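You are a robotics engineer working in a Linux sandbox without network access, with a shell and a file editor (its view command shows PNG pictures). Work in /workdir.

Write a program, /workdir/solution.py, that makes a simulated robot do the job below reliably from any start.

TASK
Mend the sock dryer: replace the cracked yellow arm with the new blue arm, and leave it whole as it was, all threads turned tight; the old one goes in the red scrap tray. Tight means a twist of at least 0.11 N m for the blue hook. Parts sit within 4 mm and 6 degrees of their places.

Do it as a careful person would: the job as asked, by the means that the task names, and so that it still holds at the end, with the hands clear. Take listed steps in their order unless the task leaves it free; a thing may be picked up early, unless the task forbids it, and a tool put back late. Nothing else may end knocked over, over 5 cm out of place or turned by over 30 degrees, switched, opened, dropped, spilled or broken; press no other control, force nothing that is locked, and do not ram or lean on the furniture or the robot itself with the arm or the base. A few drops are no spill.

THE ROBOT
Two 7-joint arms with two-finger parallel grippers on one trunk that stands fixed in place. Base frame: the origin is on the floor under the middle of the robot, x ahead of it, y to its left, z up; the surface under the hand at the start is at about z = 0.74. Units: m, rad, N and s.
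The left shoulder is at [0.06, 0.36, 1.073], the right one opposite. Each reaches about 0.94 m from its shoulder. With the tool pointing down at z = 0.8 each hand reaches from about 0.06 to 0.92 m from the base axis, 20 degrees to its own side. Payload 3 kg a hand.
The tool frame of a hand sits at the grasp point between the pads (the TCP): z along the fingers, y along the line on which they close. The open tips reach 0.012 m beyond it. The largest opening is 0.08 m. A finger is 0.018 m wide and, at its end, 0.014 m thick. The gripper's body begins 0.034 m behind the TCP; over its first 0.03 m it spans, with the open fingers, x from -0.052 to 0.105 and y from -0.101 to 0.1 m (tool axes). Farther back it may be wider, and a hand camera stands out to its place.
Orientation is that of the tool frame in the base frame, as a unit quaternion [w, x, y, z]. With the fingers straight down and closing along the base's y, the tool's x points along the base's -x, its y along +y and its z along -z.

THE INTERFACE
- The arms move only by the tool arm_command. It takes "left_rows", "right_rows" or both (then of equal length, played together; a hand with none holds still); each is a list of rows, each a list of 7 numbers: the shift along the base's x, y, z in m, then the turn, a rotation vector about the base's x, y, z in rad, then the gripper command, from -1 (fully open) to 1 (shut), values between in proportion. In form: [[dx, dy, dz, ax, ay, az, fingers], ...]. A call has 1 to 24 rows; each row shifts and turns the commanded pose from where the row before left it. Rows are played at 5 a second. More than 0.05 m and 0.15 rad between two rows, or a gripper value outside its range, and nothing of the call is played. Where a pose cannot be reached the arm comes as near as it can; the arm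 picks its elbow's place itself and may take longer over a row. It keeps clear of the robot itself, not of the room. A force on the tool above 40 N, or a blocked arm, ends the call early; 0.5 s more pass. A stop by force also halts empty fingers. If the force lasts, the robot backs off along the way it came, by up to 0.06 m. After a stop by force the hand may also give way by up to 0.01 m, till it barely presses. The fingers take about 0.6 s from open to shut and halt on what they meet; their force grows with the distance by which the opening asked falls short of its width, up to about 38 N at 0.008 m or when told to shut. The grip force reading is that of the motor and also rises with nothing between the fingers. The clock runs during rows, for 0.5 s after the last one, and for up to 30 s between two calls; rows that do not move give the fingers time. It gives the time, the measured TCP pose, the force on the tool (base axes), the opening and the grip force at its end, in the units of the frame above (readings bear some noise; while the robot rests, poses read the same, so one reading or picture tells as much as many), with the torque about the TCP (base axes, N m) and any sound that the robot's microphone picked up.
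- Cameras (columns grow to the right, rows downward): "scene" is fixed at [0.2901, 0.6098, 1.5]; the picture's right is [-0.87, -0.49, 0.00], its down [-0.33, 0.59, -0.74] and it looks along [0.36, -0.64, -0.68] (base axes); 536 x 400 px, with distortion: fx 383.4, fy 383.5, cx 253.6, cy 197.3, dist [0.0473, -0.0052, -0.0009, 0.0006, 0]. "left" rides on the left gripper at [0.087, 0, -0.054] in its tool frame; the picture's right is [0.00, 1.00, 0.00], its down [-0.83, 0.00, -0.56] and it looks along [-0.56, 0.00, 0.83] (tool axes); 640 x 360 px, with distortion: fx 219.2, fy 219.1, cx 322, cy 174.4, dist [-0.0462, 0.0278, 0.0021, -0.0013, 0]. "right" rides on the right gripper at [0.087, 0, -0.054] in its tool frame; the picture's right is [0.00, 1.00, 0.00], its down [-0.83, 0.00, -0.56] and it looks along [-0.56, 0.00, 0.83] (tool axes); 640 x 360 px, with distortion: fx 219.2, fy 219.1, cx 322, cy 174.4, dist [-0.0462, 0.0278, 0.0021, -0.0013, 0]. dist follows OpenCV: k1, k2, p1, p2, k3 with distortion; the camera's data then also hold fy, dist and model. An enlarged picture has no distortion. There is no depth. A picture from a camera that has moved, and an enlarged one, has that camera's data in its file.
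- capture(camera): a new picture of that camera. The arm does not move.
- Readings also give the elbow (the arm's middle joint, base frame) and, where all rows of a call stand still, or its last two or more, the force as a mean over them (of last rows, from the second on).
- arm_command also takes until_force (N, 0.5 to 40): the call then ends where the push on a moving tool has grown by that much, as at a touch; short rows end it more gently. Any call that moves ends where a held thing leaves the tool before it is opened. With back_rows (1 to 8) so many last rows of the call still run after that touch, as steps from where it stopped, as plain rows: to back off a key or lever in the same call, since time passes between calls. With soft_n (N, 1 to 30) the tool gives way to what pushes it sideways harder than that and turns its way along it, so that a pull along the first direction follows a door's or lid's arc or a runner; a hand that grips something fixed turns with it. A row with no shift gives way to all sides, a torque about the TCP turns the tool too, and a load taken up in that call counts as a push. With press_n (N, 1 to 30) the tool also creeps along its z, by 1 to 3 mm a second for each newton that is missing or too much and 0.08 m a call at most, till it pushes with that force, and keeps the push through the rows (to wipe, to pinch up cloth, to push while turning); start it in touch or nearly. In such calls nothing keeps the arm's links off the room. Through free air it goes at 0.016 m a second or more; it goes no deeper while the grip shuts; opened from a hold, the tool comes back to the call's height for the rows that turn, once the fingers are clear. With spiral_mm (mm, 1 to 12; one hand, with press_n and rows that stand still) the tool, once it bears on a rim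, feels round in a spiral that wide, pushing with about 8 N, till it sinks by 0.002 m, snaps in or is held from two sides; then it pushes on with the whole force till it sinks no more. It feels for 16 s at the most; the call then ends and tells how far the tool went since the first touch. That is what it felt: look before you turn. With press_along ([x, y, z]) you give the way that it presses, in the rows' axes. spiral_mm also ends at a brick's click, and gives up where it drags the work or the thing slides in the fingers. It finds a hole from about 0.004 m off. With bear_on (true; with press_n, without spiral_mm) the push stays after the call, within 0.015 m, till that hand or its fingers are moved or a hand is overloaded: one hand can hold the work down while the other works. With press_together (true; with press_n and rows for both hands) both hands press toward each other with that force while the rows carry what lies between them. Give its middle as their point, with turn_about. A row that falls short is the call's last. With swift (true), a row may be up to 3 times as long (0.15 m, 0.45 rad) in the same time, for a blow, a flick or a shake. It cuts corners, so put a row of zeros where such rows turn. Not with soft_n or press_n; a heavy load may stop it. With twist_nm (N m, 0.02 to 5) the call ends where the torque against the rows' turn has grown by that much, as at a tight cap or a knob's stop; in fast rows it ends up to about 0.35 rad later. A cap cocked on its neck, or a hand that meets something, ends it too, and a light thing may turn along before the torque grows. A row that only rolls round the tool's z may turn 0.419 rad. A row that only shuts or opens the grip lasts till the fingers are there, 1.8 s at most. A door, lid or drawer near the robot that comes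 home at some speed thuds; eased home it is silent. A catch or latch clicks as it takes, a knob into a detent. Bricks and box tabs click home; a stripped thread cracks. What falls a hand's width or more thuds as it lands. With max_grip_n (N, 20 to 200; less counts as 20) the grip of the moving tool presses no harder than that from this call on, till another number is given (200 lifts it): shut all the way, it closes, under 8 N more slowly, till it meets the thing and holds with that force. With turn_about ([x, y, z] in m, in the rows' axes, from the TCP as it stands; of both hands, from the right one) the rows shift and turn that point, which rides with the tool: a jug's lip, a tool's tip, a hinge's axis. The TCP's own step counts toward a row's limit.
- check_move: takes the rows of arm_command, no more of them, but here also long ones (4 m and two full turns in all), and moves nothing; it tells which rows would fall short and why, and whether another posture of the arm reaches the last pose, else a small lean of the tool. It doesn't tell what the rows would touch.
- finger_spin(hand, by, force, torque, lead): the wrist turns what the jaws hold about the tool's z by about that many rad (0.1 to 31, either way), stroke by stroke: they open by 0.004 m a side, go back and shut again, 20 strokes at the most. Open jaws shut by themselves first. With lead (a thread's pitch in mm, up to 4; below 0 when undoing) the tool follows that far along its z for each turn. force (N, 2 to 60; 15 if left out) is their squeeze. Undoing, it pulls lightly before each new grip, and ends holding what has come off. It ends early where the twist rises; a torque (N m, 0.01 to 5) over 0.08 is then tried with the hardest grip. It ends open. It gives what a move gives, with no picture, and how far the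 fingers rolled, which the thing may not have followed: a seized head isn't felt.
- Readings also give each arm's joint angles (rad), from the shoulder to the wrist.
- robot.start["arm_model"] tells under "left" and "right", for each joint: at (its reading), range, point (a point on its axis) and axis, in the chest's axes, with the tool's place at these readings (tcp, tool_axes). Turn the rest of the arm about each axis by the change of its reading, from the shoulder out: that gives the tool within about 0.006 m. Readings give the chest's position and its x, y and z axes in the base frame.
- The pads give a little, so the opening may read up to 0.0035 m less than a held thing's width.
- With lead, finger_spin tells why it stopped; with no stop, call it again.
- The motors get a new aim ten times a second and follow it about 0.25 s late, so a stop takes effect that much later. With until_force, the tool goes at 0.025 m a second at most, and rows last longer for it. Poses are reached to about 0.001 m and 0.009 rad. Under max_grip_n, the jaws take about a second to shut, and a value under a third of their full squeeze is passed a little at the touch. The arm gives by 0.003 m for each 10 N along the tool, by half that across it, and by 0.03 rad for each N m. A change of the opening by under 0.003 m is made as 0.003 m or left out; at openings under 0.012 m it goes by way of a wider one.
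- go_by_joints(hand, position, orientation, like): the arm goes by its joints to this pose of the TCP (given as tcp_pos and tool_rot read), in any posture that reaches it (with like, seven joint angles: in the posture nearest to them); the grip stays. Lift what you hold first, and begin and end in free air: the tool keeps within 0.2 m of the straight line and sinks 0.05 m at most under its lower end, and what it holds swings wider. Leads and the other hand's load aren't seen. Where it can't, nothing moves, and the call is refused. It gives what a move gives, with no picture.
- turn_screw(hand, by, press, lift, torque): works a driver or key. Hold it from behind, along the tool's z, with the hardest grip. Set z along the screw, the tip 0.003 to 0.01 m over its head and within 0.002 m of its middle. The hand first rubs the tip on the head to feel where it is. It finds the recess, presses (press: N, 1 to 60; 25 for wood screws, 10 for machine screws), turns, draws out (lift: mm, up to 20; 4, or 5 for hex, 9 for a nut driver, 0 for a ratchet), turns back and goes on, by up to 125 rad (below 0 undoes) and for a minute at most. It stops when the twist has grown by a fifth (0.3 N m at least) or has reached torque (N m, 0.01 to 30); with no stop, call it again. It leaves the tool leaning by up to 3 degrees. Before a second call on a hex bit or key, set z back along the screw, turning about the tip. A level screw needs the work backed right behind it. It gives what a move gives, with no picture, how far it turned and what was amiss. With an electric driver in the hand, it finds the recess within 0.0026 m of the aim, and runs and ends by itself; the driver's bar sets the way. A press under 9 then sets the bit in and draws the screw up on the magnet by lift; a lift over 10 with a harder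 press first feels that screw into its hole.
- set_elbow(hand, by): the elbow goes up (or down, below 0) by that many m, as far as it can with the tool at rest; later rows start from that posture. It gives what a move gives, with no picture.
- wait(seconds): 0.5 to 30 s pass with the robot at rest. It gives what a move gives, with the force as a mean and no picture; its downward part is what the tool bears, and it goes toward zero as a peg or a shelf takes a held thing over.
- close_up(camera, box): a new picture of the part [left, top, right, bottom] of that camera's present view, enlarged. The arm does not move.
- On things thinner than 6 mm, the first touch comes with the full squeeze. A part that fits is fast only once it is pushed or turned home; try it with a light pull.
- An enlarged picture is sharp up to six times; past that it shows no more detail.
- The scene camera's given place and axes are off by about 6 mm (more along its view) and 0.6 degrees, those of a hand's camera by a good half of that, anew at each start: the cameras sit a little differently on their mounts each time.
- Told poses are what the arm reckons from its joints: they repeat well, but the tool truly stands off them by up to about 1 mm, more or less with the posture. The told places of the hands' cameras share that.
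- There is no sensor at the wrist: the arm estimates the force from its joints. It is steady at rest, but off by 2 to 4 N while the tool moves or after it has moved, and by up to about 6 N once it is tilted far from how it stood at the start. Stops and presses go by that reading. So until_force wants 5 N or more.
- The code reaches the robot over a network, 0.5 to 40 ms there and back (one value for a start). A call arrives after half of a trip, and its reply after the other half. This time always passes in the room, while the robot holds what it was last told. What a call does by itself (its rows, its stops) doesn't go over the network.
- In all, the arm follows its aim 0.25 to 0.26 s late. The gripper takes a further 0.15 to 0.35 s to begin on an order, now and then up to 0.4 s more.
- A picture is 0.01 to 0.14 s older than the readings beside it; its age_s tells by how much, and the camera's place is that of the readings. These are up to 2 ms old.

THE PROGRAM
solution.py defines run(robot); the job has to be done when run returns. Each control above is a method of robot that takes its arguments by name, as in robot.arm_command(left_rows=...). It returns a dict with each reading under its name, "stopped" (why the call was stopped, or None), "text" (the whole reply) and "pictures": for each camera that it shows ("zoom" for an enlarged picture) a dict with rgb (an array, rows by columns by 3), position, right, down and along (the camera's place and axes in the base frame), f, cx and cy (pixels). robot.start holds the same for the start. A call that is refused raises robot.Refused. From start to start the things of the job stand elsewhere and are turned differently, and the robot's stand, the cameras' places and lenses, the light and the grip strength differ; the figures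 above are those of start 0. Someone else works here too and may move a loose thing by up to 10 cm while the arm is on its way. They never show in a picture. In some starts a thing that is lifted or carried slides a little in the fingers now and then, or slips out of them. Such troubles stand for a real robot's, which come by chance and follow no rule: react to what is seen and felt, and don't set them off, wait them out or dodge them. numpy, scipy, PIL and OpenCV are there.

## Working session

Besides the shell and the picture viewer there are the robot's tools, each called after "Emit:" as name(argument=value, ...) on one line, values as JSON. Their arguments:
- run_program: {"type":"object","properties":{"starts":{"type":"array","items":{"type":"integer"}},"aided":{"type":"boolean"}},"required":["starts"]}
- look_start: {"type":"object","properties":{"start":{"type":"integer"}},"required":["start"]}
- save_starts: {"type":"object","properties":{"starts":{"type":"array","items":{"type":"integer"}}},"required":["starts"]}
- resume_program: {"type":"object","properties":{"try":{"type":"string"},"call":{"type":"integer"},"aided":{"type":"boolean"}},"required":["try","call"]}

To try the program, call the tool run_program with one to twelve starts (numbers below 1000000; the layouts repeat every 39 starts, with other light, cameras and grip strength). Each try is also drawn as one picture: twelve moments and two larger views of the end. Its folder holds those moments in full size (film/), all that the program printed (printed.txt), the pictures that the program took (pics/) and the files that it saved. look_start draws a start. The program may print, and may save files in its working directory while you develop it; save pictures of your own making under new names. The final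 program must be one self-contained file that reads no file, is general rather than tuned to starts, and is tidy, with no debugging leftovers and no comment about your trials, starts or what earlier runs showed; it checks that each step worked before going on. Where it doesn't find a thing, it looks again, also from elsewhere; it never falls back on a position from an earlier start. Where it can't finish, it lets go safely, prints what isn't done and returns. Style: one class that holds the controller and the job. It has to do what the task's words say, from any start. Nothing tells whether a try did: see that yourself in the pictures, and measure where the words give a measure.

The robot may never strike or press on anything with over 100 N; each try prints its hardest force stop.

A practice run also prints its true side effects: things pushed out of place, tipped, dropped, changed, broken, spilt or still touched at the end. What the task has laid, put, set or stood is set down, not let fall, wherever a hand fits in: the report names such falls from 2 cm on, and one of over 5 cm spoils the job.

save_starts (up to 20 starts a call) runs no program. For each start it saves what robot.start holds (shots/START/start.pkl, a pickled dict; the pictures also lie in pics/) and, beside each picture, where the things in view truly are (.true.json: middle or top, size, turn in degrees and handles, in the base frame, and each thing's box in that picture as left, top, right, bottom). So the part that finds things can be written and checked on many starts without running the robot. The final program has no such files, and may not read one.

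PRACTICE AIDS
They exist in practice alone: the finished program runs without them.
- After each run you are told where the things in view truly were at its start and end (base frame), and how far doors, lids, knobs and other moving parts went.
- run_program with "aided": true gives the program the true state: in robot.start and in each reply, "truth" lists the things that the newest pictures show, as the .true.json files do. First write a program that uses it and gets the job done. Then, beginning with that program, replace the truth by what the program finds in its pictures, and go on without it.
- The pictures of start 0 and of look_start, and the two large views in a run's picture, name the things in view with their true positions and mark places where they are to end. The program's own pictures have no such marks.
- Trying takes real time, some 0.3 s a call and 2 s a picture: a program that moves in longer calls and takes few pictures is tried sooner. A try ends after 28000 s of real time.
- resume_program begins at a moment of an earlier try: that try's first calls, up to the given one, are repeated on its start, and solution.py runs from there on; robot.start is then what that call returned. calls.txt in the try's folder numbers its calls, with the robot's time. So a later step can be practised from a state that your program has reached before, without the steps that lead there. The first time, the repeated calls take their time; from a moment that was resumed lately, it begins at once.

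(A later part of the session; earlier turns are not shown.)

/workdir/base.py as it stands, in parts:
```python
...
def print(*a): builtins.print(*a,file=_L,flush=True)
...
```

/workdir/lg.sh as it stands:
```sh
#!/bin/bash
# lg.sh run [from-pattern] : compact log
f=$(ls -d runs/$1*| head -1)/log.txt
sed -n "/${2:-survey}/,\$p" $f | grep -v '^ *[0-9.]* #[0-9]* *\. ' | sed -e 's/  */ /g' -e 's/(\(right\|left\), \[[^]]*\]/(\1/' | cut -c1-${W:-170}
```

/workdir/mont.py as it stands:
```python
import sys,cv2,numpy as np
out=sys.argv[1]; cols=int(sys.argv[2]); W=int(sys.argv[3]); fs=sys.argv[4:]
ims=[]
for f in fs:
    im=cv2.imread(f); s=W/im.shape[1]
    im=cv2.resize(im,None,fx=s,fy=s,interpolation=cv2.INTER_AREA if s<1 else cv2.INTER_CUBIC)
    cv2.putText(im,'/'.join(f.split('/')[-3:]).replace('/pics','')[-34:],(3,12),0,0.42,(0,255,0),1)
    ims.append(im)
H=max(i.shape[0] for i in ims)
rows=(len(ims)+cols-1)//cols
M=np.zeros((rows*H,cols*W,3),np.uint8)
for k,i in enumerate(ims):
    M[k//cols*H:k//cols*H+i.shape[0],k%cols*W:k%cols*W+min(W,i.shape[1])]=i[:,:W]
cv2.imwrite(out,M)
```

Emit:
run_program(starts=[9,10,11,14,15,16,17,18,19,21,22,34], aided=true)

```text
start 9: the program ran to its end; ended at 448 s after 292 calls; force stops 0; side effects: none; picture: runs/025_start9/film.png
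truly, at the start (base frame, m): blue arm middle [0.68, -0.145, 0.785], turned -90.0 degrees; blue arm middle [0.762, -0.097, 0.785], turned -30.0 degrees; blue arm middle [0.762, -0.003, 0.785], turned 30.0 degrees; blue arm middle [0.68, 0.044, 0.785], turned 90.0 degrees; blue arm middle [0.673, -0.38, 0.797], turned 0.0 degrees; blue arm middle [0.598, -0.097, 0.785], turned -150.0 degrees; hub lid middle [0.68, -0.05, 0.83], turned -90.0 degrees; blue hook middle [0.68, -0.05, 0.882], turned -90.0 degrees; cracked yellow arm middle [0.598, -0.003, 0.785], turned 150.0 degrees; scrap tray top [0.68, 0.29, 0.744], turned -90.0 degrees
truly, at the end (base frame, m): blue arm middle [0.68, -0.145, 0.785], turned -90.0 degrees; blue arm middle [0.762, -0.097, 0.785], turned -30.0 degrees; blue arm middle [0.762, -0.003, 0.785], turned 30.0 degrees; blue arm middle [0.68, 0.044, 0.785], turned 90.0 degrees; blue arm middle [0.598, -0.003, 0.785], turned 150.0 degrees; blue arm middle [0.598, -0.097, 0.785], turned -150.0 degrees; hub lid middle [0.681, -0.05, 0.83], turned -91.0 degrees; blue hook middle [0.68, -0.05, 0.882], turned -81.0 degrees; cracked yellow arm middle [0.678, 0.254, 0.749], turned 176.0 degrees; scrap tray top [0.68, 0.29, 0.744], turned -90.0 degrees

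start 10: the program ran to its end; ended at 441 s after 285 calls; force stops 0; side effects: none; picture: runs/025_start10/film.png
truly, at the start (base frame, m): blue arm middle [0.68, -0.145, 0.785], turned -90.0 degrees; blue arm middle [0.762, -0.097, 0.785], turned -30.0 degrees; blue arm middle [0.762, -0.003, 0.785], turned 30.0 degrees; blue arm middle [0.68, 0.045, 0.785], turned 90.0 degrees; blue arm middle [0.673, -0.38, 0.797], turned 0.0 degrees; blue arm middle [0.598, -0.097, 0.785], turned -150.0 degrees; hub lid middle [0.68, -0.05, 0.83], turned -90.0 degrees; blue hook middle [0.68, -0.05, 0.882], turned -90.0 degrees; cracked yellow arm middle [0.598, -0.003, 0.785], turned 150.0 degrees; scrap tray top [0.68, 0.29, 0.744], turned -90.0 degrees; red scrap tray middle [0.68, 0.29, 0.755], turned -90.0 degrees
truly, at the end (base frame, m): blue arm middle [0.68, -0.145, 0.785], turned -90.0 degrees; blue arm middle [0.762, -0.097, 0.785], turned -30.0 degrees; blue arm middle [0.762, -0.003, 0.785], turned 30.0 degrees; blue arm middle [0.68, 0.045, 0.785], turned 90.0 degrees; blue arm middle [0.598, -0.002, 0.785], turned 150.0 degrees; blue arm middle [0.598, -0.097, 0.785], turned -150.0 degrees; hub lid middle [0.681, -0.05, 0.83], turned -90.0 degrees; blue hook middle [0.68, -0.05, 0.882], turned -81.0 degrees; cracked yellow arm middle [0.675, 0.26, 0.749], turned 174.0 degrees; scrap tray top [0.68, 0.29, 0.744], turned -90.0 degrees

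start 11: the program ran to its end; ended at 162 s after 114 calls; force stops 0; side effects: none; picture: runs/025_start11/film.png
truly, at the start (base frame, m): blue arm middle [0.68, -0.145, 0.785], turned -90.0 degrees; blue arm middle [0.762, -0.097, 0.785], turned -30.0 degrees; blue arm middle [0.762, -0.003, 0.785], turned 30.0 degrees; blue arm middle [0.68, 0.045, 0.785], turned 90.0 degrees; blue arm middle [0.673, -0.38, 0.797], turned 0.0 degrees; blue arm middle [0.598, -0.097, 0.785], turned -150.0 degrees; hub lid middle [0.68, -0.05, 0.83], turned -90.0 degrees; blue hook middle [0.68, -0.05, 0.882], turned -90.0 degrees; cracked yellow arm middle [0.598, -0.003, 0.785], turned 150.0 degrees; scrap tray top [0.68, 0.29, 0.744], turned -90.0 degrees
truly, at the end (base frame, m): blue arm middle [0.68, -0.144, 0.785], turned -90.0 degrees; blue arm middle [0.762, -0.097, 0.785], turned -30.0 degrees; blue arm middle [0.762, -0.003, 0.785], turned 30.0 degrees; blue arm middle [0.68, 0.044, 0.785], turned 90.0 degrees; blue arm middle [0.673, -0.38, 0.797], turned 0.0 degrees; blue arm middle [0.598, -0.097, 0.785], turned -150.0 degrees; hub lid middle [0.68, -0.05, 0.83], turned -90.0 degrees; blue hook middle [0.614, -0.255, 0.75], turned 143.0 degrees; cracked yellow arm middle [0.598, -0.003, 0.785], turned 150.0 degrees; scrap tray top [0.68, 0.29, 0.744], turned -90.0 degrees
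the hook slipped out of the right hand; trying again
CRASH RuntimeError('the hook was not found')

start 14: the program ran to its end; ended at 450 s after 283 calls; force stops 0; side effects: none; picture: runs/025_start14/film.png
truly, at the start (base frame, m): blue arm middle [0.68, -0.145, 0.785], turned -90.0 degrees; blue arm middle [0.762, -0.097, 0.785], turned -30.0 degrees; blue arm middle [0.762, -0.003, 0.785], turned 30.0 degrees; blue arm middle [0.68, 0.045, 0.785], turned 90.0 degrees; blue arm middle [0.673, -0.38, 0.797], turned 0.0 degrees; blue arm middle [0.598, -0.097, 0.785], turned -150.0 degrees; hub lid middle [0.68, -0.05, 0.83], turned -90.0 degrees; blue hook middle [0.68, -0.05, 0.882], turned -90.0 degrees; cracked yellow arm middle [0.598, -0.003, 0.785], turned 150.0 degrees; scrap tray top [0.68, 0.29, 0.744], turned -90.0 degrees
truly, at the end (base frame, m): blue arm middle [0.68, -0.145, 0.785], turned -90.0 degrees; blue arm middle [0.762, -0.097, 0.785], turned -30.0 degrees; blue arm middle [0.762, -0.003, 0.785], turned 30.0 degrees; blue arm middle [0.68, 0.045, 0.785], turned 90.0 degrees; blue arm middle [0.598, -0.003, 0.785], turned 150.0 degrees; blue arm middle [0.598, -0.097, 0.785], turned -150.0 degrees; hub lid middle [0.681, -0.05, 0.83], turned -89.0 degrees; blue hook middle [0.68, -0.05, 0.882], turned -86.0 degrees; cracked yellow arm middle [0.677, 0.257, 0.749], turned 175.0 degrees; scrap tray top [0.68, 0.29, 0.744], turned -90.0 degrees

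start 15: the program ran to its end; ended at 322 s after 211 calls; force stops 0; side effects: dryer arm is still touched; picture: runs/025_start15/film.png
truly, at the start (base frame, m): blue arm middle [0.68, -0.245, 0.785], turned -90.0 degrees; blue arm middle [0.762, -0.197, 0.785], turned -30.0 degrees; blue arm middle [0.762, -0.103, 0.785], turned 30.0 degrees; blue arm middle [0.68, -0.056, 0.785], turned 90.0 degrees; blue arm middle [0.673, -0.48, 0.797], turned 0.0 degrees; blue arm middle [0.598, -0.197, 0.785], turned -150.0 degrees; hub lid middle [0.68, -0.15, 0.83], turned -90.0 degrees; blue hook middle [0.68, -0.15, 0.882], turned -90.0 degrees; cracked yellow arm middle [0.598, -0.103, 0.785], turned 150.0 degrees; scrap tray top [0.68, 0.19, 0.744], turned -90.0 degrees
truly, at the end (base frame, m): blue arm middle [0.68, -0.245, 0.784], turned -90.0 degrees; blue arm middle [0.762, -0.197, 0.784], turned -30.0 degrees; blue arm middle [0.762, -0.103, 0.784], turned 30.0 degrees; blue arm middle [0.68, -0.056, 0.784], turned 90.0 degrees; blue arm middle [0.601, -0.106, 0.847], turned -30.0 degrees; blue arm middle [0.598, -0.197, 0.784], turned -150.0 degrees; hub lid middle [0.511, 0.05, 0.749], turned -177.0 degrees; blue hook middle [0.52, -0.356, 0.783], turned -120.0 degrees; cracked yellow arm middle [0.679, 0.157, 0.749], turned 176.0 degrees; scrap tray top [0.68, 0.19, 0.744], turned -90.0 degrees; red scrap tray middle [0.68, 0.19, 0.755], turned -90.0 degrees; leaflet middle [0.979, -0.229, 0.873], turned -90.0 degrees
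the new arm did not go into its seat; trying again
the new arm did not go into its seat; trying again
the new arm did not go into its seat; trying again
CRASH RuntimeError('it failed again and again')

start 16: the program ran to its end; ended at 50 s after 49 calls; force stops 0; side effects: none; picture: runs/025_start16/film.png
truly, at the start (base frame, m): blue arm middle [0.68, -0.095, 0.785], turned -90.0 degrees; blue arm middle [0.762, -0.047, 0.785], turned -30.0 degrees; blue arm middle [0.762, 0.047, 0.785], turned 30.0 degrees; blue arm middle [0.68, 0.094, 0.785], turned 90.0 degrees; blue arm middle [0.673, -0.33, 0.797], turned 0.0 degrees; blue arm middle [0.598, -0.047, 0.785], turned -150.0 degrees; hub lid middle [0.68, 0.0, 0.83], turned -90.0 degrees; blue hook middle [0.68, 0.0, 0.882], turned -90.0 degrees; cracked yellow arm middle [0.598, 0.047, 0.785], turned 150.0 degrees; scrap tray top [0.68, 0.34, 0.744], turned -90.0 degrees
truly, at the end (base frame, m): blue arm middle [0.68, -0.095, 0.785], turned -90.0 degrees; blue arm middle [0.762, -0.047, 0.785], turned -30.0 degrees; blue arm middle [0.762, 0.047, 0.785], turned 30.0 degrees; blue arm middle [0.68, 0.094, 0.785], turned 90.0 degrees; blue arm middle [0.673, -0.33, 0.797], turned 0.0 degrees; blue arm middle [0.598, -0.047, 0.785], turned -150.0 degrees; hub lid middle [0.68, 0.0, 0.83], turned -90.0 degrees; blue hook middle [0.68, 0.0, 0.882], turned -90.0 degrees; cracked yellow arm middle [0.598, 0.047, 0.785], turned 150.0 degrees; scrap tray top [0.68, 0.34, 0.744], turned -90.0 degrees; leaflet middle [1.037, -0.122, 0.873], turned -105.0 degrees; red scrap tray middle [0.68, 0.34, 0.755], turned -90.0 degrees
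the hook is not where it was; trying again
the hook is not where it was; trying again
the hook is not where it was; trying again
CRASH RuntimeError('it failed again and again')

start 17: the program ran to its end; ended at 456 s after 290 calls; force stops 0; side effects: none; picture: runs/025_start17/film.png
truly, at the start (base frame, m): blue arm middle [0.78, -0.045, 0.785], turned -90.0 degrees; blue arm middle [0.862, 0.003, 0.785], turned -30.0 degrees; blue arm middle [0.862, 0.097, 0.785], turned 30.0 degrees; blue arm middle [0.78, 0.145, 0.785], turned 90.0 degrees; blue arm middle [0.773, -0.28, 0.797], turned 0.0 degrees; blue arm middle [0.698, 0.003, 0.785], turned -150.0 degrees; hub lid middle [0.78, 0.05, 0.83], turned -90.0 degrees; blue hook middle [0.78, 0.05, 0.882], turned -90.0 degrees; cracked yellow arm middle [0.698, 0.097, 0.785], turned 150.0 degrees; scrap tray top [0.78, 0.39, 0.744], turned -90.0 degrees
truly, at the end (base frame, m): blue arm middle [0.78, -0.045, 0.785], turned -90.0 degrees; blue arm middle [0.862, 0.003, 0.785], turned -30.0 degrees; blue arm middle [0.862, 0.097, 0.785], turned 30.0 degrees; blue arm middle [0.78, 0.145, 0.785], turned 90.0 degrees; blue arm middle [0.698, 0.097, 0.785], turned 150.0 degrees; blue arm middle [0.698, 0.003, 0.785], turned -150.0 degrees; hub lid middle [0.779, 0.05, 0.83], turned -89.0 degrees; blue hook middle [0.78, 0.05, 0.882], turned -84.0 degrees; cracked yellow arm middle [0.782, 0.358, 0.749], turned 176.0 degrees; scrap tray top [0.78, 0.39, 0.744], turned -90.0 degrees

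start 18: the program ran to its end; ended at 52 s after 50 calls; force stops 0; side effects: none; picture: runs/025_start18/film.png
truly, at the start (base frame, m): blue arm middle [0.68, -0.095, 0.785], turned -90.0 degrees; blue arm middle [0.762, -0.047, 0.785], turned -30.0 degrees; blue arm middle [0.762, 0.047, 0.785], turned 30.0 degrees; blue arm middle [0.68, 0.095, 0.785], turned 90.0 degrees; blue arm middle [0.673, -0.33, 0.797], turned 0.0 degrees; blue arm middle [0.598, -0.047, 0.785], turned -150.0 degrees; hub lid middle [0.68, 0.0, 0.83], turned -90.0 degrees; blue hook middle [0.68, 0.0, 0.882], turned -90.0 degrees; cracked yellow arm middle [0.598, 0.047, 0.785], turned 150.0 degrees; scrap tray top [0.68, 0.34, 0.744], turned -90.0 degrees; red scrap tray middle [0.68, 0.34, 0.755], turned -90.0 degrees
truly, at the end (base frame, m): blue arm middle [0.68, -0.095, 0.785], turned -90.0 degrees; blue arm middle [0.762, -0.047, 0.785], turned -30.0 degrees; blue arm middle [0.762, 0.047, 0.785], turned 30.0 degrees; blue arm middle [0.68, 0.095, 0.785], turned 90.0 degrees; blue arm middle [0.673, -0.33, 0.797], turned 0.0 degrees; blue arm middle [0.598, -0.047, 0.785], turned -150.0 degrees; hub lid middle [0.68, 0.0, 0.83], turned -90.0 degrees; blue hook middle [0.68, 0.0, 0.882], turned -90.0 degrees; cracked yellow arm middle [0.598, 0.047, 0.785], turned 150.0 degrees; scrap tray top [0.68, 0.34, 0.744], turned -90.0 degrees; leaflet middle [0.977, -0.123, 0.873], turned -85.0 degrees; red scrap tray middle [0.68, 0.34, 0.755], turned -90.0 degrees
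the hook is not where it was; trying again
the hook is not where it was; trying again
the hook is not where it was; trying again
CRASH RuntimeError('it failed again and again')

start 19: the program ran to its end; ended at 442 s after 288 calls; force stops 0; side effects: none; picture: runs/025_start19/film.png
truly, at the start (base frame, m): blue arm middle [0.68, -0.145, 0.785], turned -90.0 degrees; blue arm middle [0.762, -0.097, 0.785], turned -30.0 degrees; blue arm middle [0.762, -0.003, 0.785], turned 30.0 degrees; blue arm middle [0.68, 0.044, 0.785], turned 90.0 degrees; blue arm middle [0.673, -0.38, 0.797], turned 0.0 degrees; blue arm middle [0.598, -0.097, 0.785], turned -150.0 degrees; hub lid middle [0.68, -0.05, 0.83], turned -90.0 degrees; blue hook middle [0.68, -0.05, 0.882], turned -90.0 degrees; cracked yellow arm middle [0.598, -0.003, 0.785], turned 150.0 degrees; scrap tray top [0.68, 0.29, 0.744], turned -90.0 degrees; red scrap tray middle [0.68, 0.29, 0.755], turned -90.0 degrees
truly, at the end (base frame, m): blue arm middle [0.68, -0.145, 0.785], turned -90.0 degrees; blue arm middle [0.762, -0.097, 0.785], turned -30.0 degrees; blue arm middle [0.762, -0.003, 0.785], turned 30.0 degrees; blue arm middle [0.68, 0.044, 0.785], turned 90.0 degrees; blue arm middle [0.598, -0.003, 0.785], turned 150.0 degrees; blue arm middle [0.598, -0.097, 0.785], turned -150.0 degrees; hub lid middle [0.68, -0.05, 0.83], turned -90.0 degrees; blue hook middle [0.68, -0.05, 0.882], turned -83.0 degrees; cracked yellow arm middle [0.674, 0.261, 0.749], turned 176.0 degrees; scrap tray top [0.68, 0.29, 0.744], turned -90.0 degrees

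start 21: the program ran to its end; ended at 405 s after 294 calls; force stops 0; side effects: none; picture: runs/025_start21/film.png
truly, at the start (base frame, m): blue arm middle [0.68, -0.145, 0.785], turned -90.0 degrees; blue arm middle [0.762, -0.097, 0.785], turned -30.0 degrees; blue arm middle [0.762, -0.003, 0.785], turned 30.0 degrees; blue arm middle [0.68, 0.044, 0.785], turned 90.0 degrees; blue arm middle [0.673, -0.38, 0.797], turned 0.0 degrees; blue arm middle [0.598, -0.097, 0.785], turned -150.0 degrees; hub lid middle [0.68, -0.05, 0.83], turned -90.0 degrees; blue hook middle [0.68, -0.05, 0.882], turned -90.0 degrees; cracked yellow arm middle [0.598, -0.003, 0.785], turned 150.0 degrees; scrap tray top [0.68, 0.29, 0.744], turned -90.0 degrees; red scrap tray middle [0.68, 0.29, 0.755], turned -90.0 degrees
truly, at the end (base frame, m): blue arm middle [0.68, -0.145, 0.784], turned -90.0 degrees; blue arm middle [0.762, -0.097, 0.784], turned -30.0 degrees; blue arm middle [0.762, -0.003, 0.784], turned 30.0 degrees; blue arm middle [0.68, 0.044, 0.784], turned 90.0 degrees; blue arm middle [0.598, -0.003, 0.785], turned 150.0 degrees; blue arm middle [0.598, -0.097, 0.784], turned -150.0 degrees; hub lid middle [0.681, -0.05, 0.83], turned -106.0 degrees; blue hook middle [0.68, -0.05, 0.886], turned 82.0 degrees; cracked yellow arm middle [0.678, 0.257, 0.749], turned 176.0 degrees; scrap tray top [0.68, 0.29, 0.744], turned -90.0 degrees; leaflet middle [0.958, -0.108, 0.873], turned -87.0 degrees
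the lid did not go into its seat; trying again
the hook did not come tight; trying again
the hook slipped out of the right hand; trying again
the hook is not where it was; trying again
CRASH RuntimeError('it failed again and again')

start 22: the program ran to its end; ended at 475 s after 310 calls; force stops 0; side effects: none; picture: runs/025_start22/film.png
truly, at the start (base frame, m): blue arm middle [0.68, -0.145, 0.785], turned -90.0 degrees; blue arm middle [0.762, -0.097, 0.785], turned -30.0 degrees; blue arm middle [0.762, -0.003, 0.785], turned 30.0 degrees; blue arm middle [0.68, 0.045, 0.785], turned 90.0 degrees; blue arm middle [0.673, -0.38, 0.797], turned 0.0 degrees; blue arm middle [0.598, -0.097, 0.785], turned -150.0 degrees; hub lid middle [0.68, -0.05, 0.83], turned -90.0 degrees; blue hook middle [0.68, -0.05, 0.882], turned -90.0 degrees; cracked yellow arm middle [0.598, -0.003, 0.785], turned 150.0 degrees; scrap tray top [0.68, 0.29, 0.744], turned -90.0 degrees; red scrap tray middle [0.68, 0.29, 0.755], turned -90.0 degrees
truly, at the end (base frame, m): blue arm middle [0.68, -0.145, 0.785], turned -90.0 degrees; blue arm middle [0.762, -0.097, 0.785], turned -30.0 degrees; blue arm middle [0.762, -0.003, 0.785], turned 30.0 degrees; blue arm middle [0.68, 0.045, 0.785], turned 90.0 degrees; blue arm middle [0.598, -0.002, 0.785], turned 150.0 degrees; blue arm middle [0.598, -0.097, 0.785], turned -150.0 degrees; hub lid middle [0.681, -0.049, 0.83], turned -97.0 degrees; blue hook middle [0.68, -0.05, 0.882], turned -86.0 degrees; cracked yellow arm middle [0.677, 0.258, 0.749], turned 174.0 degrees; scrap tray top [0.68, 0.29, 0.744], turned -90.0 degrees
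the lid is not where it was; trying again

start 34: the program ran to its end; ended at 455 s after 304 calls; force stops 0; side effects: none; picture: runs/025_start34/film.png
truly, at the start (base frame, m): blue arm middle [0.78, -0.195, 0.785], turned -90.0 degrees; blue arm middle [0.862, -0.147, 0.785], turned -30.0 degrees; blue arm middle [0.862, -0.053, 0.785], turned 30.0 degrees; blue arm middle [0.78, -0.006, 0.785], turned 90.0 degrees; blue arm middle [0.773, -0.43, 0.797], turned 0.0 degrees; blue arm middle [0.698, -0.147, 0.785], turned -150.0 degrees; hub lid middle [0.78, -0.1, 0.83], turned -90.0 degrees; blue hook middle [0.78, -0.1, 0.882], turned -90.0 degrees; cracked yellow arm middle [0.698, -0.053, 0.785], turned 150.0 degrees; scrap tray top [0.78, 0.24, 0.744], turned -90.0 degrees
truly, at the end (base frame, m): blue arm middle [0.78, -0.195, 0.784], turned -90.0 degrees; blue arm middle [0.862, -0.147, 0.784], turned -30.0 degrees; blue arm middle [0.862, -0.053, 0.784], turned 30.0 degrees; blue arm middle [0.78, -0.006, 0.784], turned 90.0 degrees; blue arm middle [0.698, -0.053, 0.785], turned 150.0 degrees; blue arm middle [0.698, -0.147, 0.784], turned -150.0 degrees; hub lid middle [0.78, -0.099, 0.83], turned -84.0 degrees; blue hook middle [0.78, -0.1, 0.882], turned 25.0 degrees; cracked yellow arm middle [0.779, 0.207, 0.749], turned 175.0 degrees; scrap tray top [0.78, 0.24, 0.744], turned -90.0 degrees
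the hook did not come tight; trying again
the hook slipped out of the right hand; trying again
CRASH RuntimeError('the hook was not found')
```

```bash
cd /workdir && cp src/main.py src/main_025.py
sed -n '/put_aside/,$p' runs/025_start11/log.txt | sed -e 's/  */ /g' | cut -c1-190 | head -14; echo; ./lg.sh 025_start16 take_off_hook | head -9; echo;  ./lg.sh 025_start15 fit_new_arm | head -6; grep -m3 'spot' runs/025_start15/log.txt
```

```text
 145.5 #100 > put_aside(right, [514.9 -259.9 819.1 | -120.0 0.0 -180.0])
 145.5 #101 . 2 [ 0. 0. 43.2] -> [679.5 -50.2 988.9] [1.5, 0.5, -1.0] [-0.04, 0.25, 0.02] 0.0076 r [0.09, 0.56, 0.46, 1.55, -0.27, 1.09, -2.2]
 146.5 #102 . J [ 0.515 -0.26 0.989] -> [ 514.8 -260.2 989.1] r [0.21, -0.13, 0.01, 2.45, -0.0, 0.82, -0.83]
 149.2 #103 TRUTH blue arm [0.68, -0.144, 0.785] -90.0 1
 149.2 #103 TRUTH blue arm [0.68, 0.044, 0.785] 90.0 1
 149.2 #103 TRUTH blue hook [0.515, -0.261, 0.953] -120.0 0
 149.2 #104 < examine() = ([514.6 -260.0 909.7 | 60.1 -0.1 -0.1], 0.9462) 
 149.2 #104 grip change(tool frame) [-0.2 0.3 -0.8 | -0.0 -0.1 -0.1] now [514.6 -260.0 909.7 | 60.1 -0.1 -0.1]
 149.2 #105 STOP stopped in row 8 (right hand): the held thing left the tool; the commanded pose is now the
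 149.2 #105 . 10 [ 4.000e-01 1.000e-01 -1.555e+02] -> [ 515.1 -260.3 870.4] [1.3, -0.3, 1.1] [0.07, 0.18, 0.12] 0.0 r [0.2, 0.13, 0.01, 2.52, -0.01, 0.5, -0.83]
 151.3 #105 ! put_aside LookupError('the hook slipped out of the right hand')
 151.3 #105 ! take_off_hook LookupError('the hook slipped out of the right hand')
 151.3 #105 > take_off_hook()
 151.3 #105 > free_spot(right, hook)

 28.2 #26 > take_off_hook()
 28.2 #26 > free_spot(left, hook)
 30.4 #28 < free_spot = [515.0 184.5 818.8 | 120.0 0.0 180.0] 
 30.4 #28 > locate(left, hook)
 32.6 #30 > pick_up(left, hook)
 34.8 #33 < examine() = ([679.8 -0.3 837.9 | 150.0 -0.0 0.1], 0.2600) 
 34.8 #33 ! pick_up LookupError('the hook is not where it was')
 34.8 #33 ! take_off_hook LookupError('the hook is not where it was')
 34.8 #33 > take_off_hook()

 233.0 #154 > fit_new_arm()
 237.4 #156 > locate(right, new arm)
 239.8 #158 TRUTH cracked yellow arm [0.679, 0.157, 0.749] 176.0 90
 239.8 #158 < spot() = ([750.2 -480.4 832.1 | 180.0 0.1 0.1], 0.8654) 
 239.8 #158 > pick_up(right, new arm, [666.3 -142.5 820.8 | 149.9 0.0 0.0])
 244.0 #162 < examine() = ([752.3 -480.2 831.7 | 179.9 0.0 0.1], 0.9655) 
   0.0 #0      < spot() = ([588.1 -477.3 832.1 | -0.4 0.0 -0.0], 0.7500) 
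   0.0 #0      < spot() = ([675.3 197.6 740.1 | -0.8 -0.1 0.1], 0.5238) 
  28.4 #26     > free_spot(right, hook)
```

```bash
cd /workdir && for s in 21 34; do echo == $s; grep -c 'turn_hook(right, [0-9]' runs/025_start$s/log.txt;  ./lg.sh 025_start$s put_on_hook | grep -vE 'regrip|release|TRUTH blue arm' | cut -c1-150 | head -26; done
```

```text
== 21
9
 331.7 #229 > put_on_hook()
 331.7 #229 > locate(right, hook)
 335.8 #232 TRUTH hub lid [0.681, -0.05, 0.83] -106.0 0
 335.8 #232 > pick_up(right, hook, [680.0 -49.3 843.2 | 108.8 -0.0 0.0])
 340.6 #236 < examine() = ([519.8 -258.6 739.9 | 59.9 0.1 0.0], 0.8571) 
 344.3 #241 < settle(right) = None tcp [519.9 -258.8 849.9 | 59.7 0.1 -0.4] F[0.0, 0.6, 0.3] M[-0.07, 0.02, -0.06] op 0.0395
 346.8 #242 < feel(right) = 0.0006 tcp [520.1 -258.9 820.3 | 60.1 0.0 0.0] F[-0.9, 0.1, 0.8] M[0.1, -0.17, -0.19] op 0.0395
 348.3 #243 > let_in(right, 0.0100, 0.0030)
 352.4 #246 TRUTH blue hook [0.681, -0.05, 0.956] -71.0 0
 352.4 #246 < examine() = ([680.8 -49.0 912.3 | 108.7 -0.3 -0.3], 0.8229) 
 352.4 #246 grip change(tool frame) [0.7 0.2 0.6 | 0.1 -0.5 0.2] now [680.8 -49.0 912.3 | 108.7 -0.3 -0.3]
 353.4 #248 TRUTH blue hook [0.68, -0.051, 0.923] -72.0 0
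 353.4 #248 dryer [679.4 -49.2 820.2 | 150.0 -0.0 -0.0] change [0.5 0.2 0.0 | 0.1 0.0 -0.0]
 357.8 #254 < settle(right, [-0.0001 -0.0001 0.0811]) = None tcp [679.3 -48.6 939.3 | 109.1 0.6 0.4] F[-0.9, 0.8, 0.2] M[0.03, -0.34, -0.31] op 0.0071
 357.8 #255 STOP stopped in row 7 (right hand): the force on the tool changed by as much as was asked; the 
 360.5 #256 < feel(right, 6) = 0.0019 tcp [679.7 -48.9 924.2 | 109.1 0.7 0.4] F[-0.6, -1.7, 6.1] M[-0.08, -0.16, -0.26] op 0.0071
 360.5 #256 > screw_on(right)
 363.5 #257 < turn_hook(right, -2.2248, 0.2000) = None tcp [680.5 -49.8 923.7 | -18.6 0.3 0.5] F[5.5, -0.6, 2.1] M[-0.25, -0.06, -0.03] op 0.0071
 370.4 #262 STOP stopped in row 6 (right hand): the torque grew by the amount asked; the commanded pose is 
 371.9 #262 < turn_hook(right, -3.1266, 0.2500) = stopped in row 6 (right hand): the torque grew by the amount asked; the commanded pose is now the me
 374.0 #264 < turn_hook(right, -0.0400, 0.0200) = None tcp [679.6 -49.1 922.9 | 107.1 -0.2 -0.1] F[0.2, 1.4, 0.4] M[-0.12, -0.01, -0.11] op 0.0073
 376.0 #266 < turn_hook(right, -0.0400, 0.0200) = None tcp [679.6 -49.1 922.9 | 104.9 -0.2 -0.1] F[0.6, 1.4, -0.5] M[-0.17, 0.03, -0.16] op 0.0073
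 378.1 #268 < turn_hook(right, -0.0400, 0.0200) = None tcp [679.7 -49.1 922.9 | 102.3 -0.2 -0.1] F[-0.5, -0.5, 0.0] M[0.12, -0.16, -0.05] op 0.0073
 380.1 #270 < turn_hook(right, -0.0400, 0.0200) = None tcp [679.7 -49.1 922.9 | 100.0 -0.2 -0.1] F[0.5, 0.2, 0.1] M[-0.03, 0.04, -0.14] op 0.0073
 382.2 #272 < turn_hook(right, -0.0400, 0.0200) = None tcp [679.7 -49.1 922.9 | 97.9 -0.2 -0.1] F[-0.2, 0.8, 0.9] M[-0.14, -0.01, -0.08] op 0.0073
 384.2 #274 < turn_hook(right, -0.0400, 0.0200) = None tcp [679.7 -49.1 922.9 | 95.4 -0.2 -0.1] F[0.7, -0.3, 0.3] M[-0.1, -0.04, -0.02] op 0.0073
== 34
9
 309.3 #211 > put_on_hook()
 309.3 #211 > locate(right, hook)
 313.5 #214 TRUTH hub lid [0.78, -0.099, 0.83] -84.0 0
 313.5 #214 > pick_up(right, hook, [780.2 -97.2 844.5 | 108.7 0.0 0.0])
 318.6 #218 < examine() = ([619.3 -308.5 739.8 | 59.7 -0.3 0.1], 0.8634) 
 322.9 #224 < settle(right) = None tcp [619.2 -309.1 850.3 | 59.7 -0.3 -0.2] F[0.5, 1.5, -0.6] M[-0.21, 0.02, -0.12] op 0.0395
 325.4 #225 < feel(right) = 0.0010 tcp [619.3 -308.3 819.2 | 59.7 -0.6 0.2] F[-1.1, 0.9, 0.5] M[-0.17, -0.25, 0.08] op 0.0395
 327.1 #226 > let_in(right, 0.0100, 0.0030)
 331.5 #229 TRUTH blue hook [0.781, -0.098, 0.954] -72.0 1
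 331.5 #229 < examine() = ([780.0 -94.9 911.8 | 108.5 -1.8 -0.0], 0.8515) 
 331.5 #229 grip change(tool frame) [0.2 -0.2 2.8 | 0.0 -1.6 0.0] now [780.0 -94.9 911.8 | 108.5 -1.8 -0.0]
 332.4 #231 TRUTH blue hook [0.78, -0.099, 0.922] -71.0 1
 332.4 #231 dryer [779.3 -97.8 821.5 | 150.1 0.0 0.0] change [0.5 0.9 -0.0 | 0.1 -0.0 -0.0]
 333.9 #233 < settle(right, [-0.001 -0.0002 0.0822]) = None tcp [778.7 -96.8 940.4 | 108.6 1.5 0.1] F[-1.1, 0.1, -2.1] M[-0.08, -0.18, 0.0] op 0.0073
 333.9 #234 STOP stopped in row 6 (right hand): the force on the tool changed by as much as was asked; the 
 336.5 #235 < feel(right, 6) = 0.0020 tcp [779.6 -97.9 926.0 | 108.4 1.6 0.0] F[2.0, -3.5, 2.3] M[-0.3, -0.33, 0.01] op 0.0073
 336.5 #235 > screw_on(right)
 339.4 #236 < turn_hook(right, -2.3279, 0.2000) = None tcp [780.1 -98.9 925.5 | -24.8 0.9 0.2] F[6.1, -4.3, 3.5] M[-0.06, -0.07, -0.06] op 0.0073
 349.7 #241 < turn_hook(right, -3.1370, 0.2500) = None tcp [779.9 -99.1 922.9 | -25.4 -0.1 0.0] F[2.4, -1.6, -0.2] M[-0.06, -0.16, 0.09] op 0.0073
 361.2 #246 < turn_hook(right, -3.1284, 0.2500) = None tcp [780.5 -99.5 921.8 | -25.3 0.1 -0.2] F[3.4, -1.6, -0.8] M[-0.2, -0.02, 0.01] op 0.0073
 371.2 #251 < turn_hook(right, -3.1325, 0.2500) = None tcp [780.1 -99.2 922.9 | -25.4 -0.2 -0.1] F[1.9, -3.8, -1.5] M[-0.19, -0.15, -0.06] op 0.0073
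 383.4 #256 < turn_hook(right, -3.1301, 0.2500) = None tcp [780.9 -99.5 921.6 | -25.3 -0.4 -0.0] F[7.9, -0.7, -1.3] M[-0.31, -0.26, -0.07] op 0.0073
 396.1 #261 < turn_hook(right, -3.1302, 0.2500) = None tcp [780.3 -99.0 920.6 | -25.7 -0.5 -0.1] F[1.4, -0.8, -1.1] M[-0.09, -0.21, 0.02] op 0.0073
 404.8 #266 < turn_hook(right, -1.9192, 0.2500) = None tcp [780.4 -98.0 921.0 | 43.8 -0.0 0.1] F[5.1, 2.0, -0.2] M[-0.07, -0.24, -0.02] op 0.0073
 409.4 #267 < turn_hook(right, -1.2110, 0.0700) = None tcp [780.9 -99.4 920.7 | -25.5 0.1 0.1] F[9.3, -0.9, -1.0] M[-0.09, -0.09, 0.06] op 0.0073
 422.1 #273 STOP stopped in row 3 (right hand): the torque grew by the amount asked; the commanded pose is 
```

```bash
cd /workdir && for s in 21 22; do echo == $s;  ./lg.sh 025_start$s put_on_lid | grep -vE 'TRUTH blue|> ' | sed '/put_on_hook/,$d' | cut -c1-150 | head -17; done; grep -h 'TRUTH hub lid' runs/025_start22/log.txt | head -5
```

```text
== 21
 290.5 #195 < examine() = ([514.6 -479.4 740.2 | 104.6 -0.1 0.0], 0.9409) 
 294.9 #201 < settle(right) = None tcp [514.6 -479.4 791.1 | 29.8 -0.1 0.2] F[0.2, 0.8, 1.6] M[-0.19, -0.22, -0.23] op 0.0542
 297.5 #202 < feel(right) = 0.0009 tcp [515.0 -480.2 760.5 | 29.4 0.1 -0.1] F[0.9, 0.9, 1.6] M[-0.07, 0.06, -0.15] op 0.0542
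 305.7 #207 TRUTH hub lid [0.68, -0.05, 0.922] -102.0 0
 305.7 #207 < examine() = ([680.0 -48.9 912.8 | 150.0 -0.1 0.2], 0.9310) 
 305.7 #207 grip change(tool frame) [-0.5 0.1 0.5 | 0.0 0.3 -0.1] now [680.0 -48.9 912.8 | 150.0 -0.1 0.2]
 306.7 #209 TRUTH hub lid [0.681, -0.05, 0.888] -102.0 0
 306.7 #209 dryer [679.9 -49.3 820.2 | 150.0 -0.0 -0.0] change [1.1 -0.1 -0.0 | -0.1 0.0 0.0]
 308.2 #211 < settle(right, [-0.0004 0.0001 0.0206]) = None tcp [679.7 -49.7 878.0 | 75.0 -0.2 -0.1] F[1.1, 1.6, 0.2] M[-0.09, -0.01, -0.1] op 0.0295
 308.2 #212 STOP stopped in row 11 (right hand): the force on the tool changed by as much as was asked; the
 310.9 #213 STOP stopped in row 4 (right hand): the force on the tool changed by as much as was asked; the 
 312.2 #213 < feel(right, 6) = 0.0090 tcp [680.0 -50.0 847.9 | 75.0 -0.2 -0.1] F[0.5, -0.4, 1.2] M[0.02, 0.06, -0.09] op 0.0295
 312.2 #214 STOP stopped in row 6 (right hand): it sank and bears again, or is held from two sides; the com
 312.2 #214 TEXT ['the right tool went since the first touch: [-0.0012, -0.0013, -0.0002]']
 318.6 #215 ! let_in LookupError('the lid did not go into its seat')
 318.6 #215 ! put_on_lid LookupError('the lid did not go into its seat')
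 319.3 #217 TRUTH hub lid [0.679, -0.05, 0.917] -105.0 0
== 22
 295.3 #199 TRUTH hub lid [0.485, -0.561, 0.749] -137.0 0
 295.3 #199 < examine() = ([515.5 -487.2 739.3 | 104.5 -0.0 -0.2], 0.0000) 
 295.3 #199 ! pick_up LookupError('the lid is not where it was')
 295.3 #199 ! put_on_lid LookupError('the lid is not where it was')
 299.4 #202 < spot() = ([486.3 -562.7 739.0 | 0.3 0.1 -0.1], 1.0000) 
 304.8 #206 < examine() = ([485.2 -560.6 739.4 | 105.5 0.0 0.0], 0.9676) 
 309.5 #212 < settle(right) = None tcp [484.9 -561.0 789.9 | 30.7 0.1 -0.2] F[0.5, 0.9, 0.2] M[-0.06, -0.02, -0.12] op 0.0543
 312.0 #213 < feel(right) = 0.0008 tcp [485.2 -559.8 760.1 | 30.7 0.1 -0.2] F[-0.6, 1.0, -0.6] M[-0.12, -0.2, 0.0] op 0.0543
 320.3 #218 TRUTH hub lid [0.68, -0.049, 0.923] -96.0 1
 320.3 #218 < examine() = ([679.4 -49.3 913.6 | 149.9 -0.5 0.1], 0.9316) 
 320.3 #218 grip change(tool frame) [0.0 0.1 -0.1 | 0.0 0.1 -0.2] now [679.4 -49.3 913.6 | 149.9 -0.5 0.1]
 321.3 #220 TRUTH hub lid [0.682, -0.05, 0.888] -96.0 0
 321.3 #220 dryer [680.2 -49.8 820.5 | 149.9 -0.0 -0.0] change [0.6 -0.2 -0.0 | -0.1 0.0 -0.0]
 325.8 #226 < settle(right, [0.0006 0.0002 0.0206]) = None tcp [680.3 -49.2 878.5 | 75.0 -0.0 -0.3] F[-0.3, 0.0, -1.4] M[-0.03, -0.08, -0.17] op 0.030
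 328.8 #227 < feel(right, 6) = 0.0019 tcp [680.3 -49.3 841.0 | 75.0 -0.0 -0.3] F[-1.9, 0.1, 3.1] M[-0.06, -0.02, 0.03] op 0.0307
 330.7 #228 < release(right, 0.0540) = None tcp [680.2 -49.3 841.0 | 75.0 -0.0 -0.3] F[-0.7, 0.6, -0.7] M[-0.04, -0.12, 0.03] op 0.0538
 336.2 #232 TRUTH hub lid [0.681, -0.049, 0.83] -96.0 0
   7.0 #4         TRUTH hub lid [0.68, -0.05, 0.83] -90.0 0
 184.7 #127         TRUTH hub lid [0.515, -0.486, 0.979] -135.0 1
 200.6 #137         TRUTH hub lid [0.515, -0.487, 0.749] -135.0 0
 295.3 #199         TRUTH hub lid [0.485, -0.561, 0.749] -137.0 0
 320.3 #218         TRUTH hub lid [0.68, -0.049, 0.923] -96.0 1
```

```bash
cd /workdir && ls runs/025_start11/pics | tail -8; python3 mont.py /tmp/m.png 2 640 $(ls runs/025_start11/pics/*_right.png | tail -4)
```

```text
132_right.json
132_right.png
134_right.json
134_right.png
136_right.json
136_right.png
139_right.json
139_right.png
```

View /tmp/m.png

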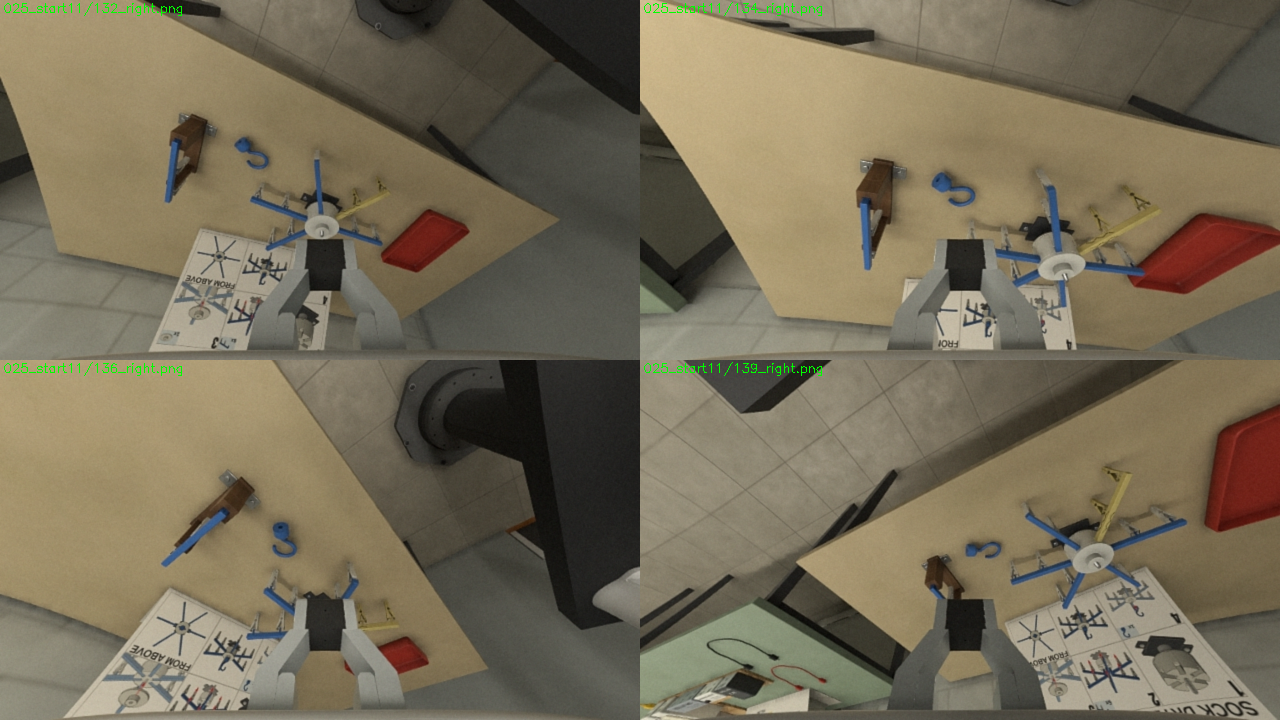

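```bash
cd /workdir
python3 - <<'E'
import re,glob
for f in sorted(glob.glob('runs/025_*/log.txt')+glob.glob('runs/024_*/log.txt')):
    t=open(f).read()
    if 'torque grew' not in t: continue
    i=t.index('torque grew'); out=[]
    for l in t[i:].split('\n'):
        m=re.search(r' \. (\d+) \[.*\] -> \[.*?\] \[.*?\] \[(.*?)\] ([\d.]+)',l)
        if m: out.append(f"{m[1]}:{m[2].split(', ')[2]}")
        m=re.search(r'< (turn_hook|release).*tcp \[.*\| (\S+)',l)
        if m: out.append(f"@{m[2]}")
        if '< release' in l or '!' in l: break
    print(f[5:16],' '.join(out)[:260])
E
```

```text
024_start1/ 24:0.18 @91.5 3:0.16 2:0.5 @89.8 3:0.37 3:0.02 @89.2
024_start13 21:0.03 @-85.2 3:0.05 2:0.37 @-86.9 3:0.34 3:0.02 @-87.6
025_start10 24:0.14 @100.6 3:0.32 2:0.46 @99.1 3:0.46 3:0.29 @98.4
025_start14 24:-0.02 @94.0 3:0.07 2:0.57 @92.6 3:0.35 3:0.07 @91.9
025_start17 21:0.11 @-83.8 3:0.1 2:0.38 @-85.4 3:0.34 3:0.05 @-86.0
025_start19 24:-0.11 @98.3 3:0.05 2:0.38 @96.8 3:0.42 3:0.11 @96.2
025_start21 13:-0.12 @109.2 3:-0.18 2:-0.11 @107.1 3:-0.12 2:-0.16 @104.9 3:-0.15 2:-0.05 @102.3 3:-0.06 2:-0.14 @100.0 3:-0.14 2:-0.08 @97.9 3:-0.1 2:-0.02 @95.4 3:-0.03 2:-0.06 @93.5 3:-0.07 2:-0.12 @91.1 3:-0.12 2:-0.12 @88.8 3:-0.13 2:-0.19 @86.4 3:-0.19 2:-0.23 @84.1
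025_start22 24:0.04 @100.6 3:0.05 2:0.31 @99.0 3:0.3 2:0.32 @96.8 3:0.22 2:0.4 @94.8 3:0.31 2:0.37 @92.4 3:0.38 3:0.1 @91.8
025_start34 21:-0.06 @51.8 3:-0.09 2:-0.15 @49.7 3:-0.15 2:0.06 @47.4 3:0.06 2:-0.19 @45.0 3:-0.19 2:-0.14 @42.7 3:-0.13 2:-0.06 @40.4 3:-0.05 2:0.01 @38.3 3:0.01 2:0.01 @35.6 3:0.01 2:-0.09 @33.5 3:-0.09 2:0.04 @31.1 3:0.04 2:0.04 @28.7 3:0.03 2:0.13 @26.4 3:0.12 2:0.1 @
025_start9/ 24:0.14 @99.9 3:0.05 2:0.36 @98.2 3:0.38 3:0.12 @97.5
```

```bash
cd /workdir && for r in runs/025_* runs/024_*; do echo ${r#runs/} $(grep 'grip change' $r/log.txt | sed -e 's/.*frame) \[//' -e 's/\] now.*//' | awk '{printf "(%s %s %s) ", $1,$3,$6}'); done; python3 mont.py /tmp/m.png 2 640 $(ls runs/025_start9/pics/*_zoom.png | sed -n '12p;13p;14p;15p')
```

```text
025_start10 (-0.2 -0.0 0.0) (0.2 -0.3 0.2) (-1.7 1.1 2.8) (-0.7 1.3 0.4) (0.2 -0.3 -0.0) (1.3 -0.2 -0.7)
025_start11 (-0.2 -0.8 -0.1)
025_start14 (0.9 0.0 -0.7) (-0.6 -1.2 0.1) (-0.2 0.1 2.3) (1.5 1.5 0.7) (0.2 0.1 0.1) (1.3 -0.1 -1.1)
025_start15 (0.5 0.1 -0.6) (-0.8 -0.0 -0.0) (-1.1 1.7 2.7) (-0.7 1.2 0.3) (1.0 0.4 -6.3) (-0.5 1.2 -7.8)
025_start16
025_start17 (0.0 -0.3 -0.4) (0.6 -0.9 -0.1) (1.6 0.3 2.8) (-0.2 0.9 0.1) (0.1 0.3 -0.2) (0.3 -0.7 -0.0)
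025_start18
025_start19 (-2.7 -1.4 -4.9) (-0.9 -1.1 0.4) (0.8 -0.0 1.1) (-1.0 2.8 1.0) (-0.5 4.0 -0.1) (0.7 0.6 -0.9)
025_start21 (1.2 0.7 -3.1) (-0.4 -0.3 0.1) (-0.5 0.1 0.5) (-0.3 4.5 -1.1) (-0.5 0.5 0.3) (-0.1 6.1 0.6) (0.7 0.6 -0.5)
025_start22 (0.3 0.8 -0.6) (-1.0 -0.2 -0.1) (0.4 0.6 2.4) (-1.2 1.3 0.5) (0.0 -0.1 0.1) (1.0 -0.1 -0.4)
025_start34 (0.6 0.8 -1.2) (0.2 0.3 -0.1) (0.4 1.1 2.7) (-0.3 5.0 -1.4) (-0.3 4.6 0.0) (0.2 2.8 -1.6)
025_start9 (0.5 -0.3 -0.6) (0.0 -0.8 0.1) (1.0 1.3 2.7) (0.4 9.5 -2.8) (0.2 0.5 -0.0) (1.2 -0.3 -1.0)
024_start1 (-0.7 3.8 1.0) (-0.2 -0.6 0.2) (-1.0 -0.4 0.2) (-0.3 2.7 0.9) (-0.2 -0.2 0.2) (0.0 0.4 -0.1)
024_start13 (-0.6 0.2 0.2) (-0.4 0.1 0.1) (1.8 -0.1 1.7) (-2.2 2.4 0.1) (0.3 0.3 -0.0) (0.1 0.1 0.8)
```

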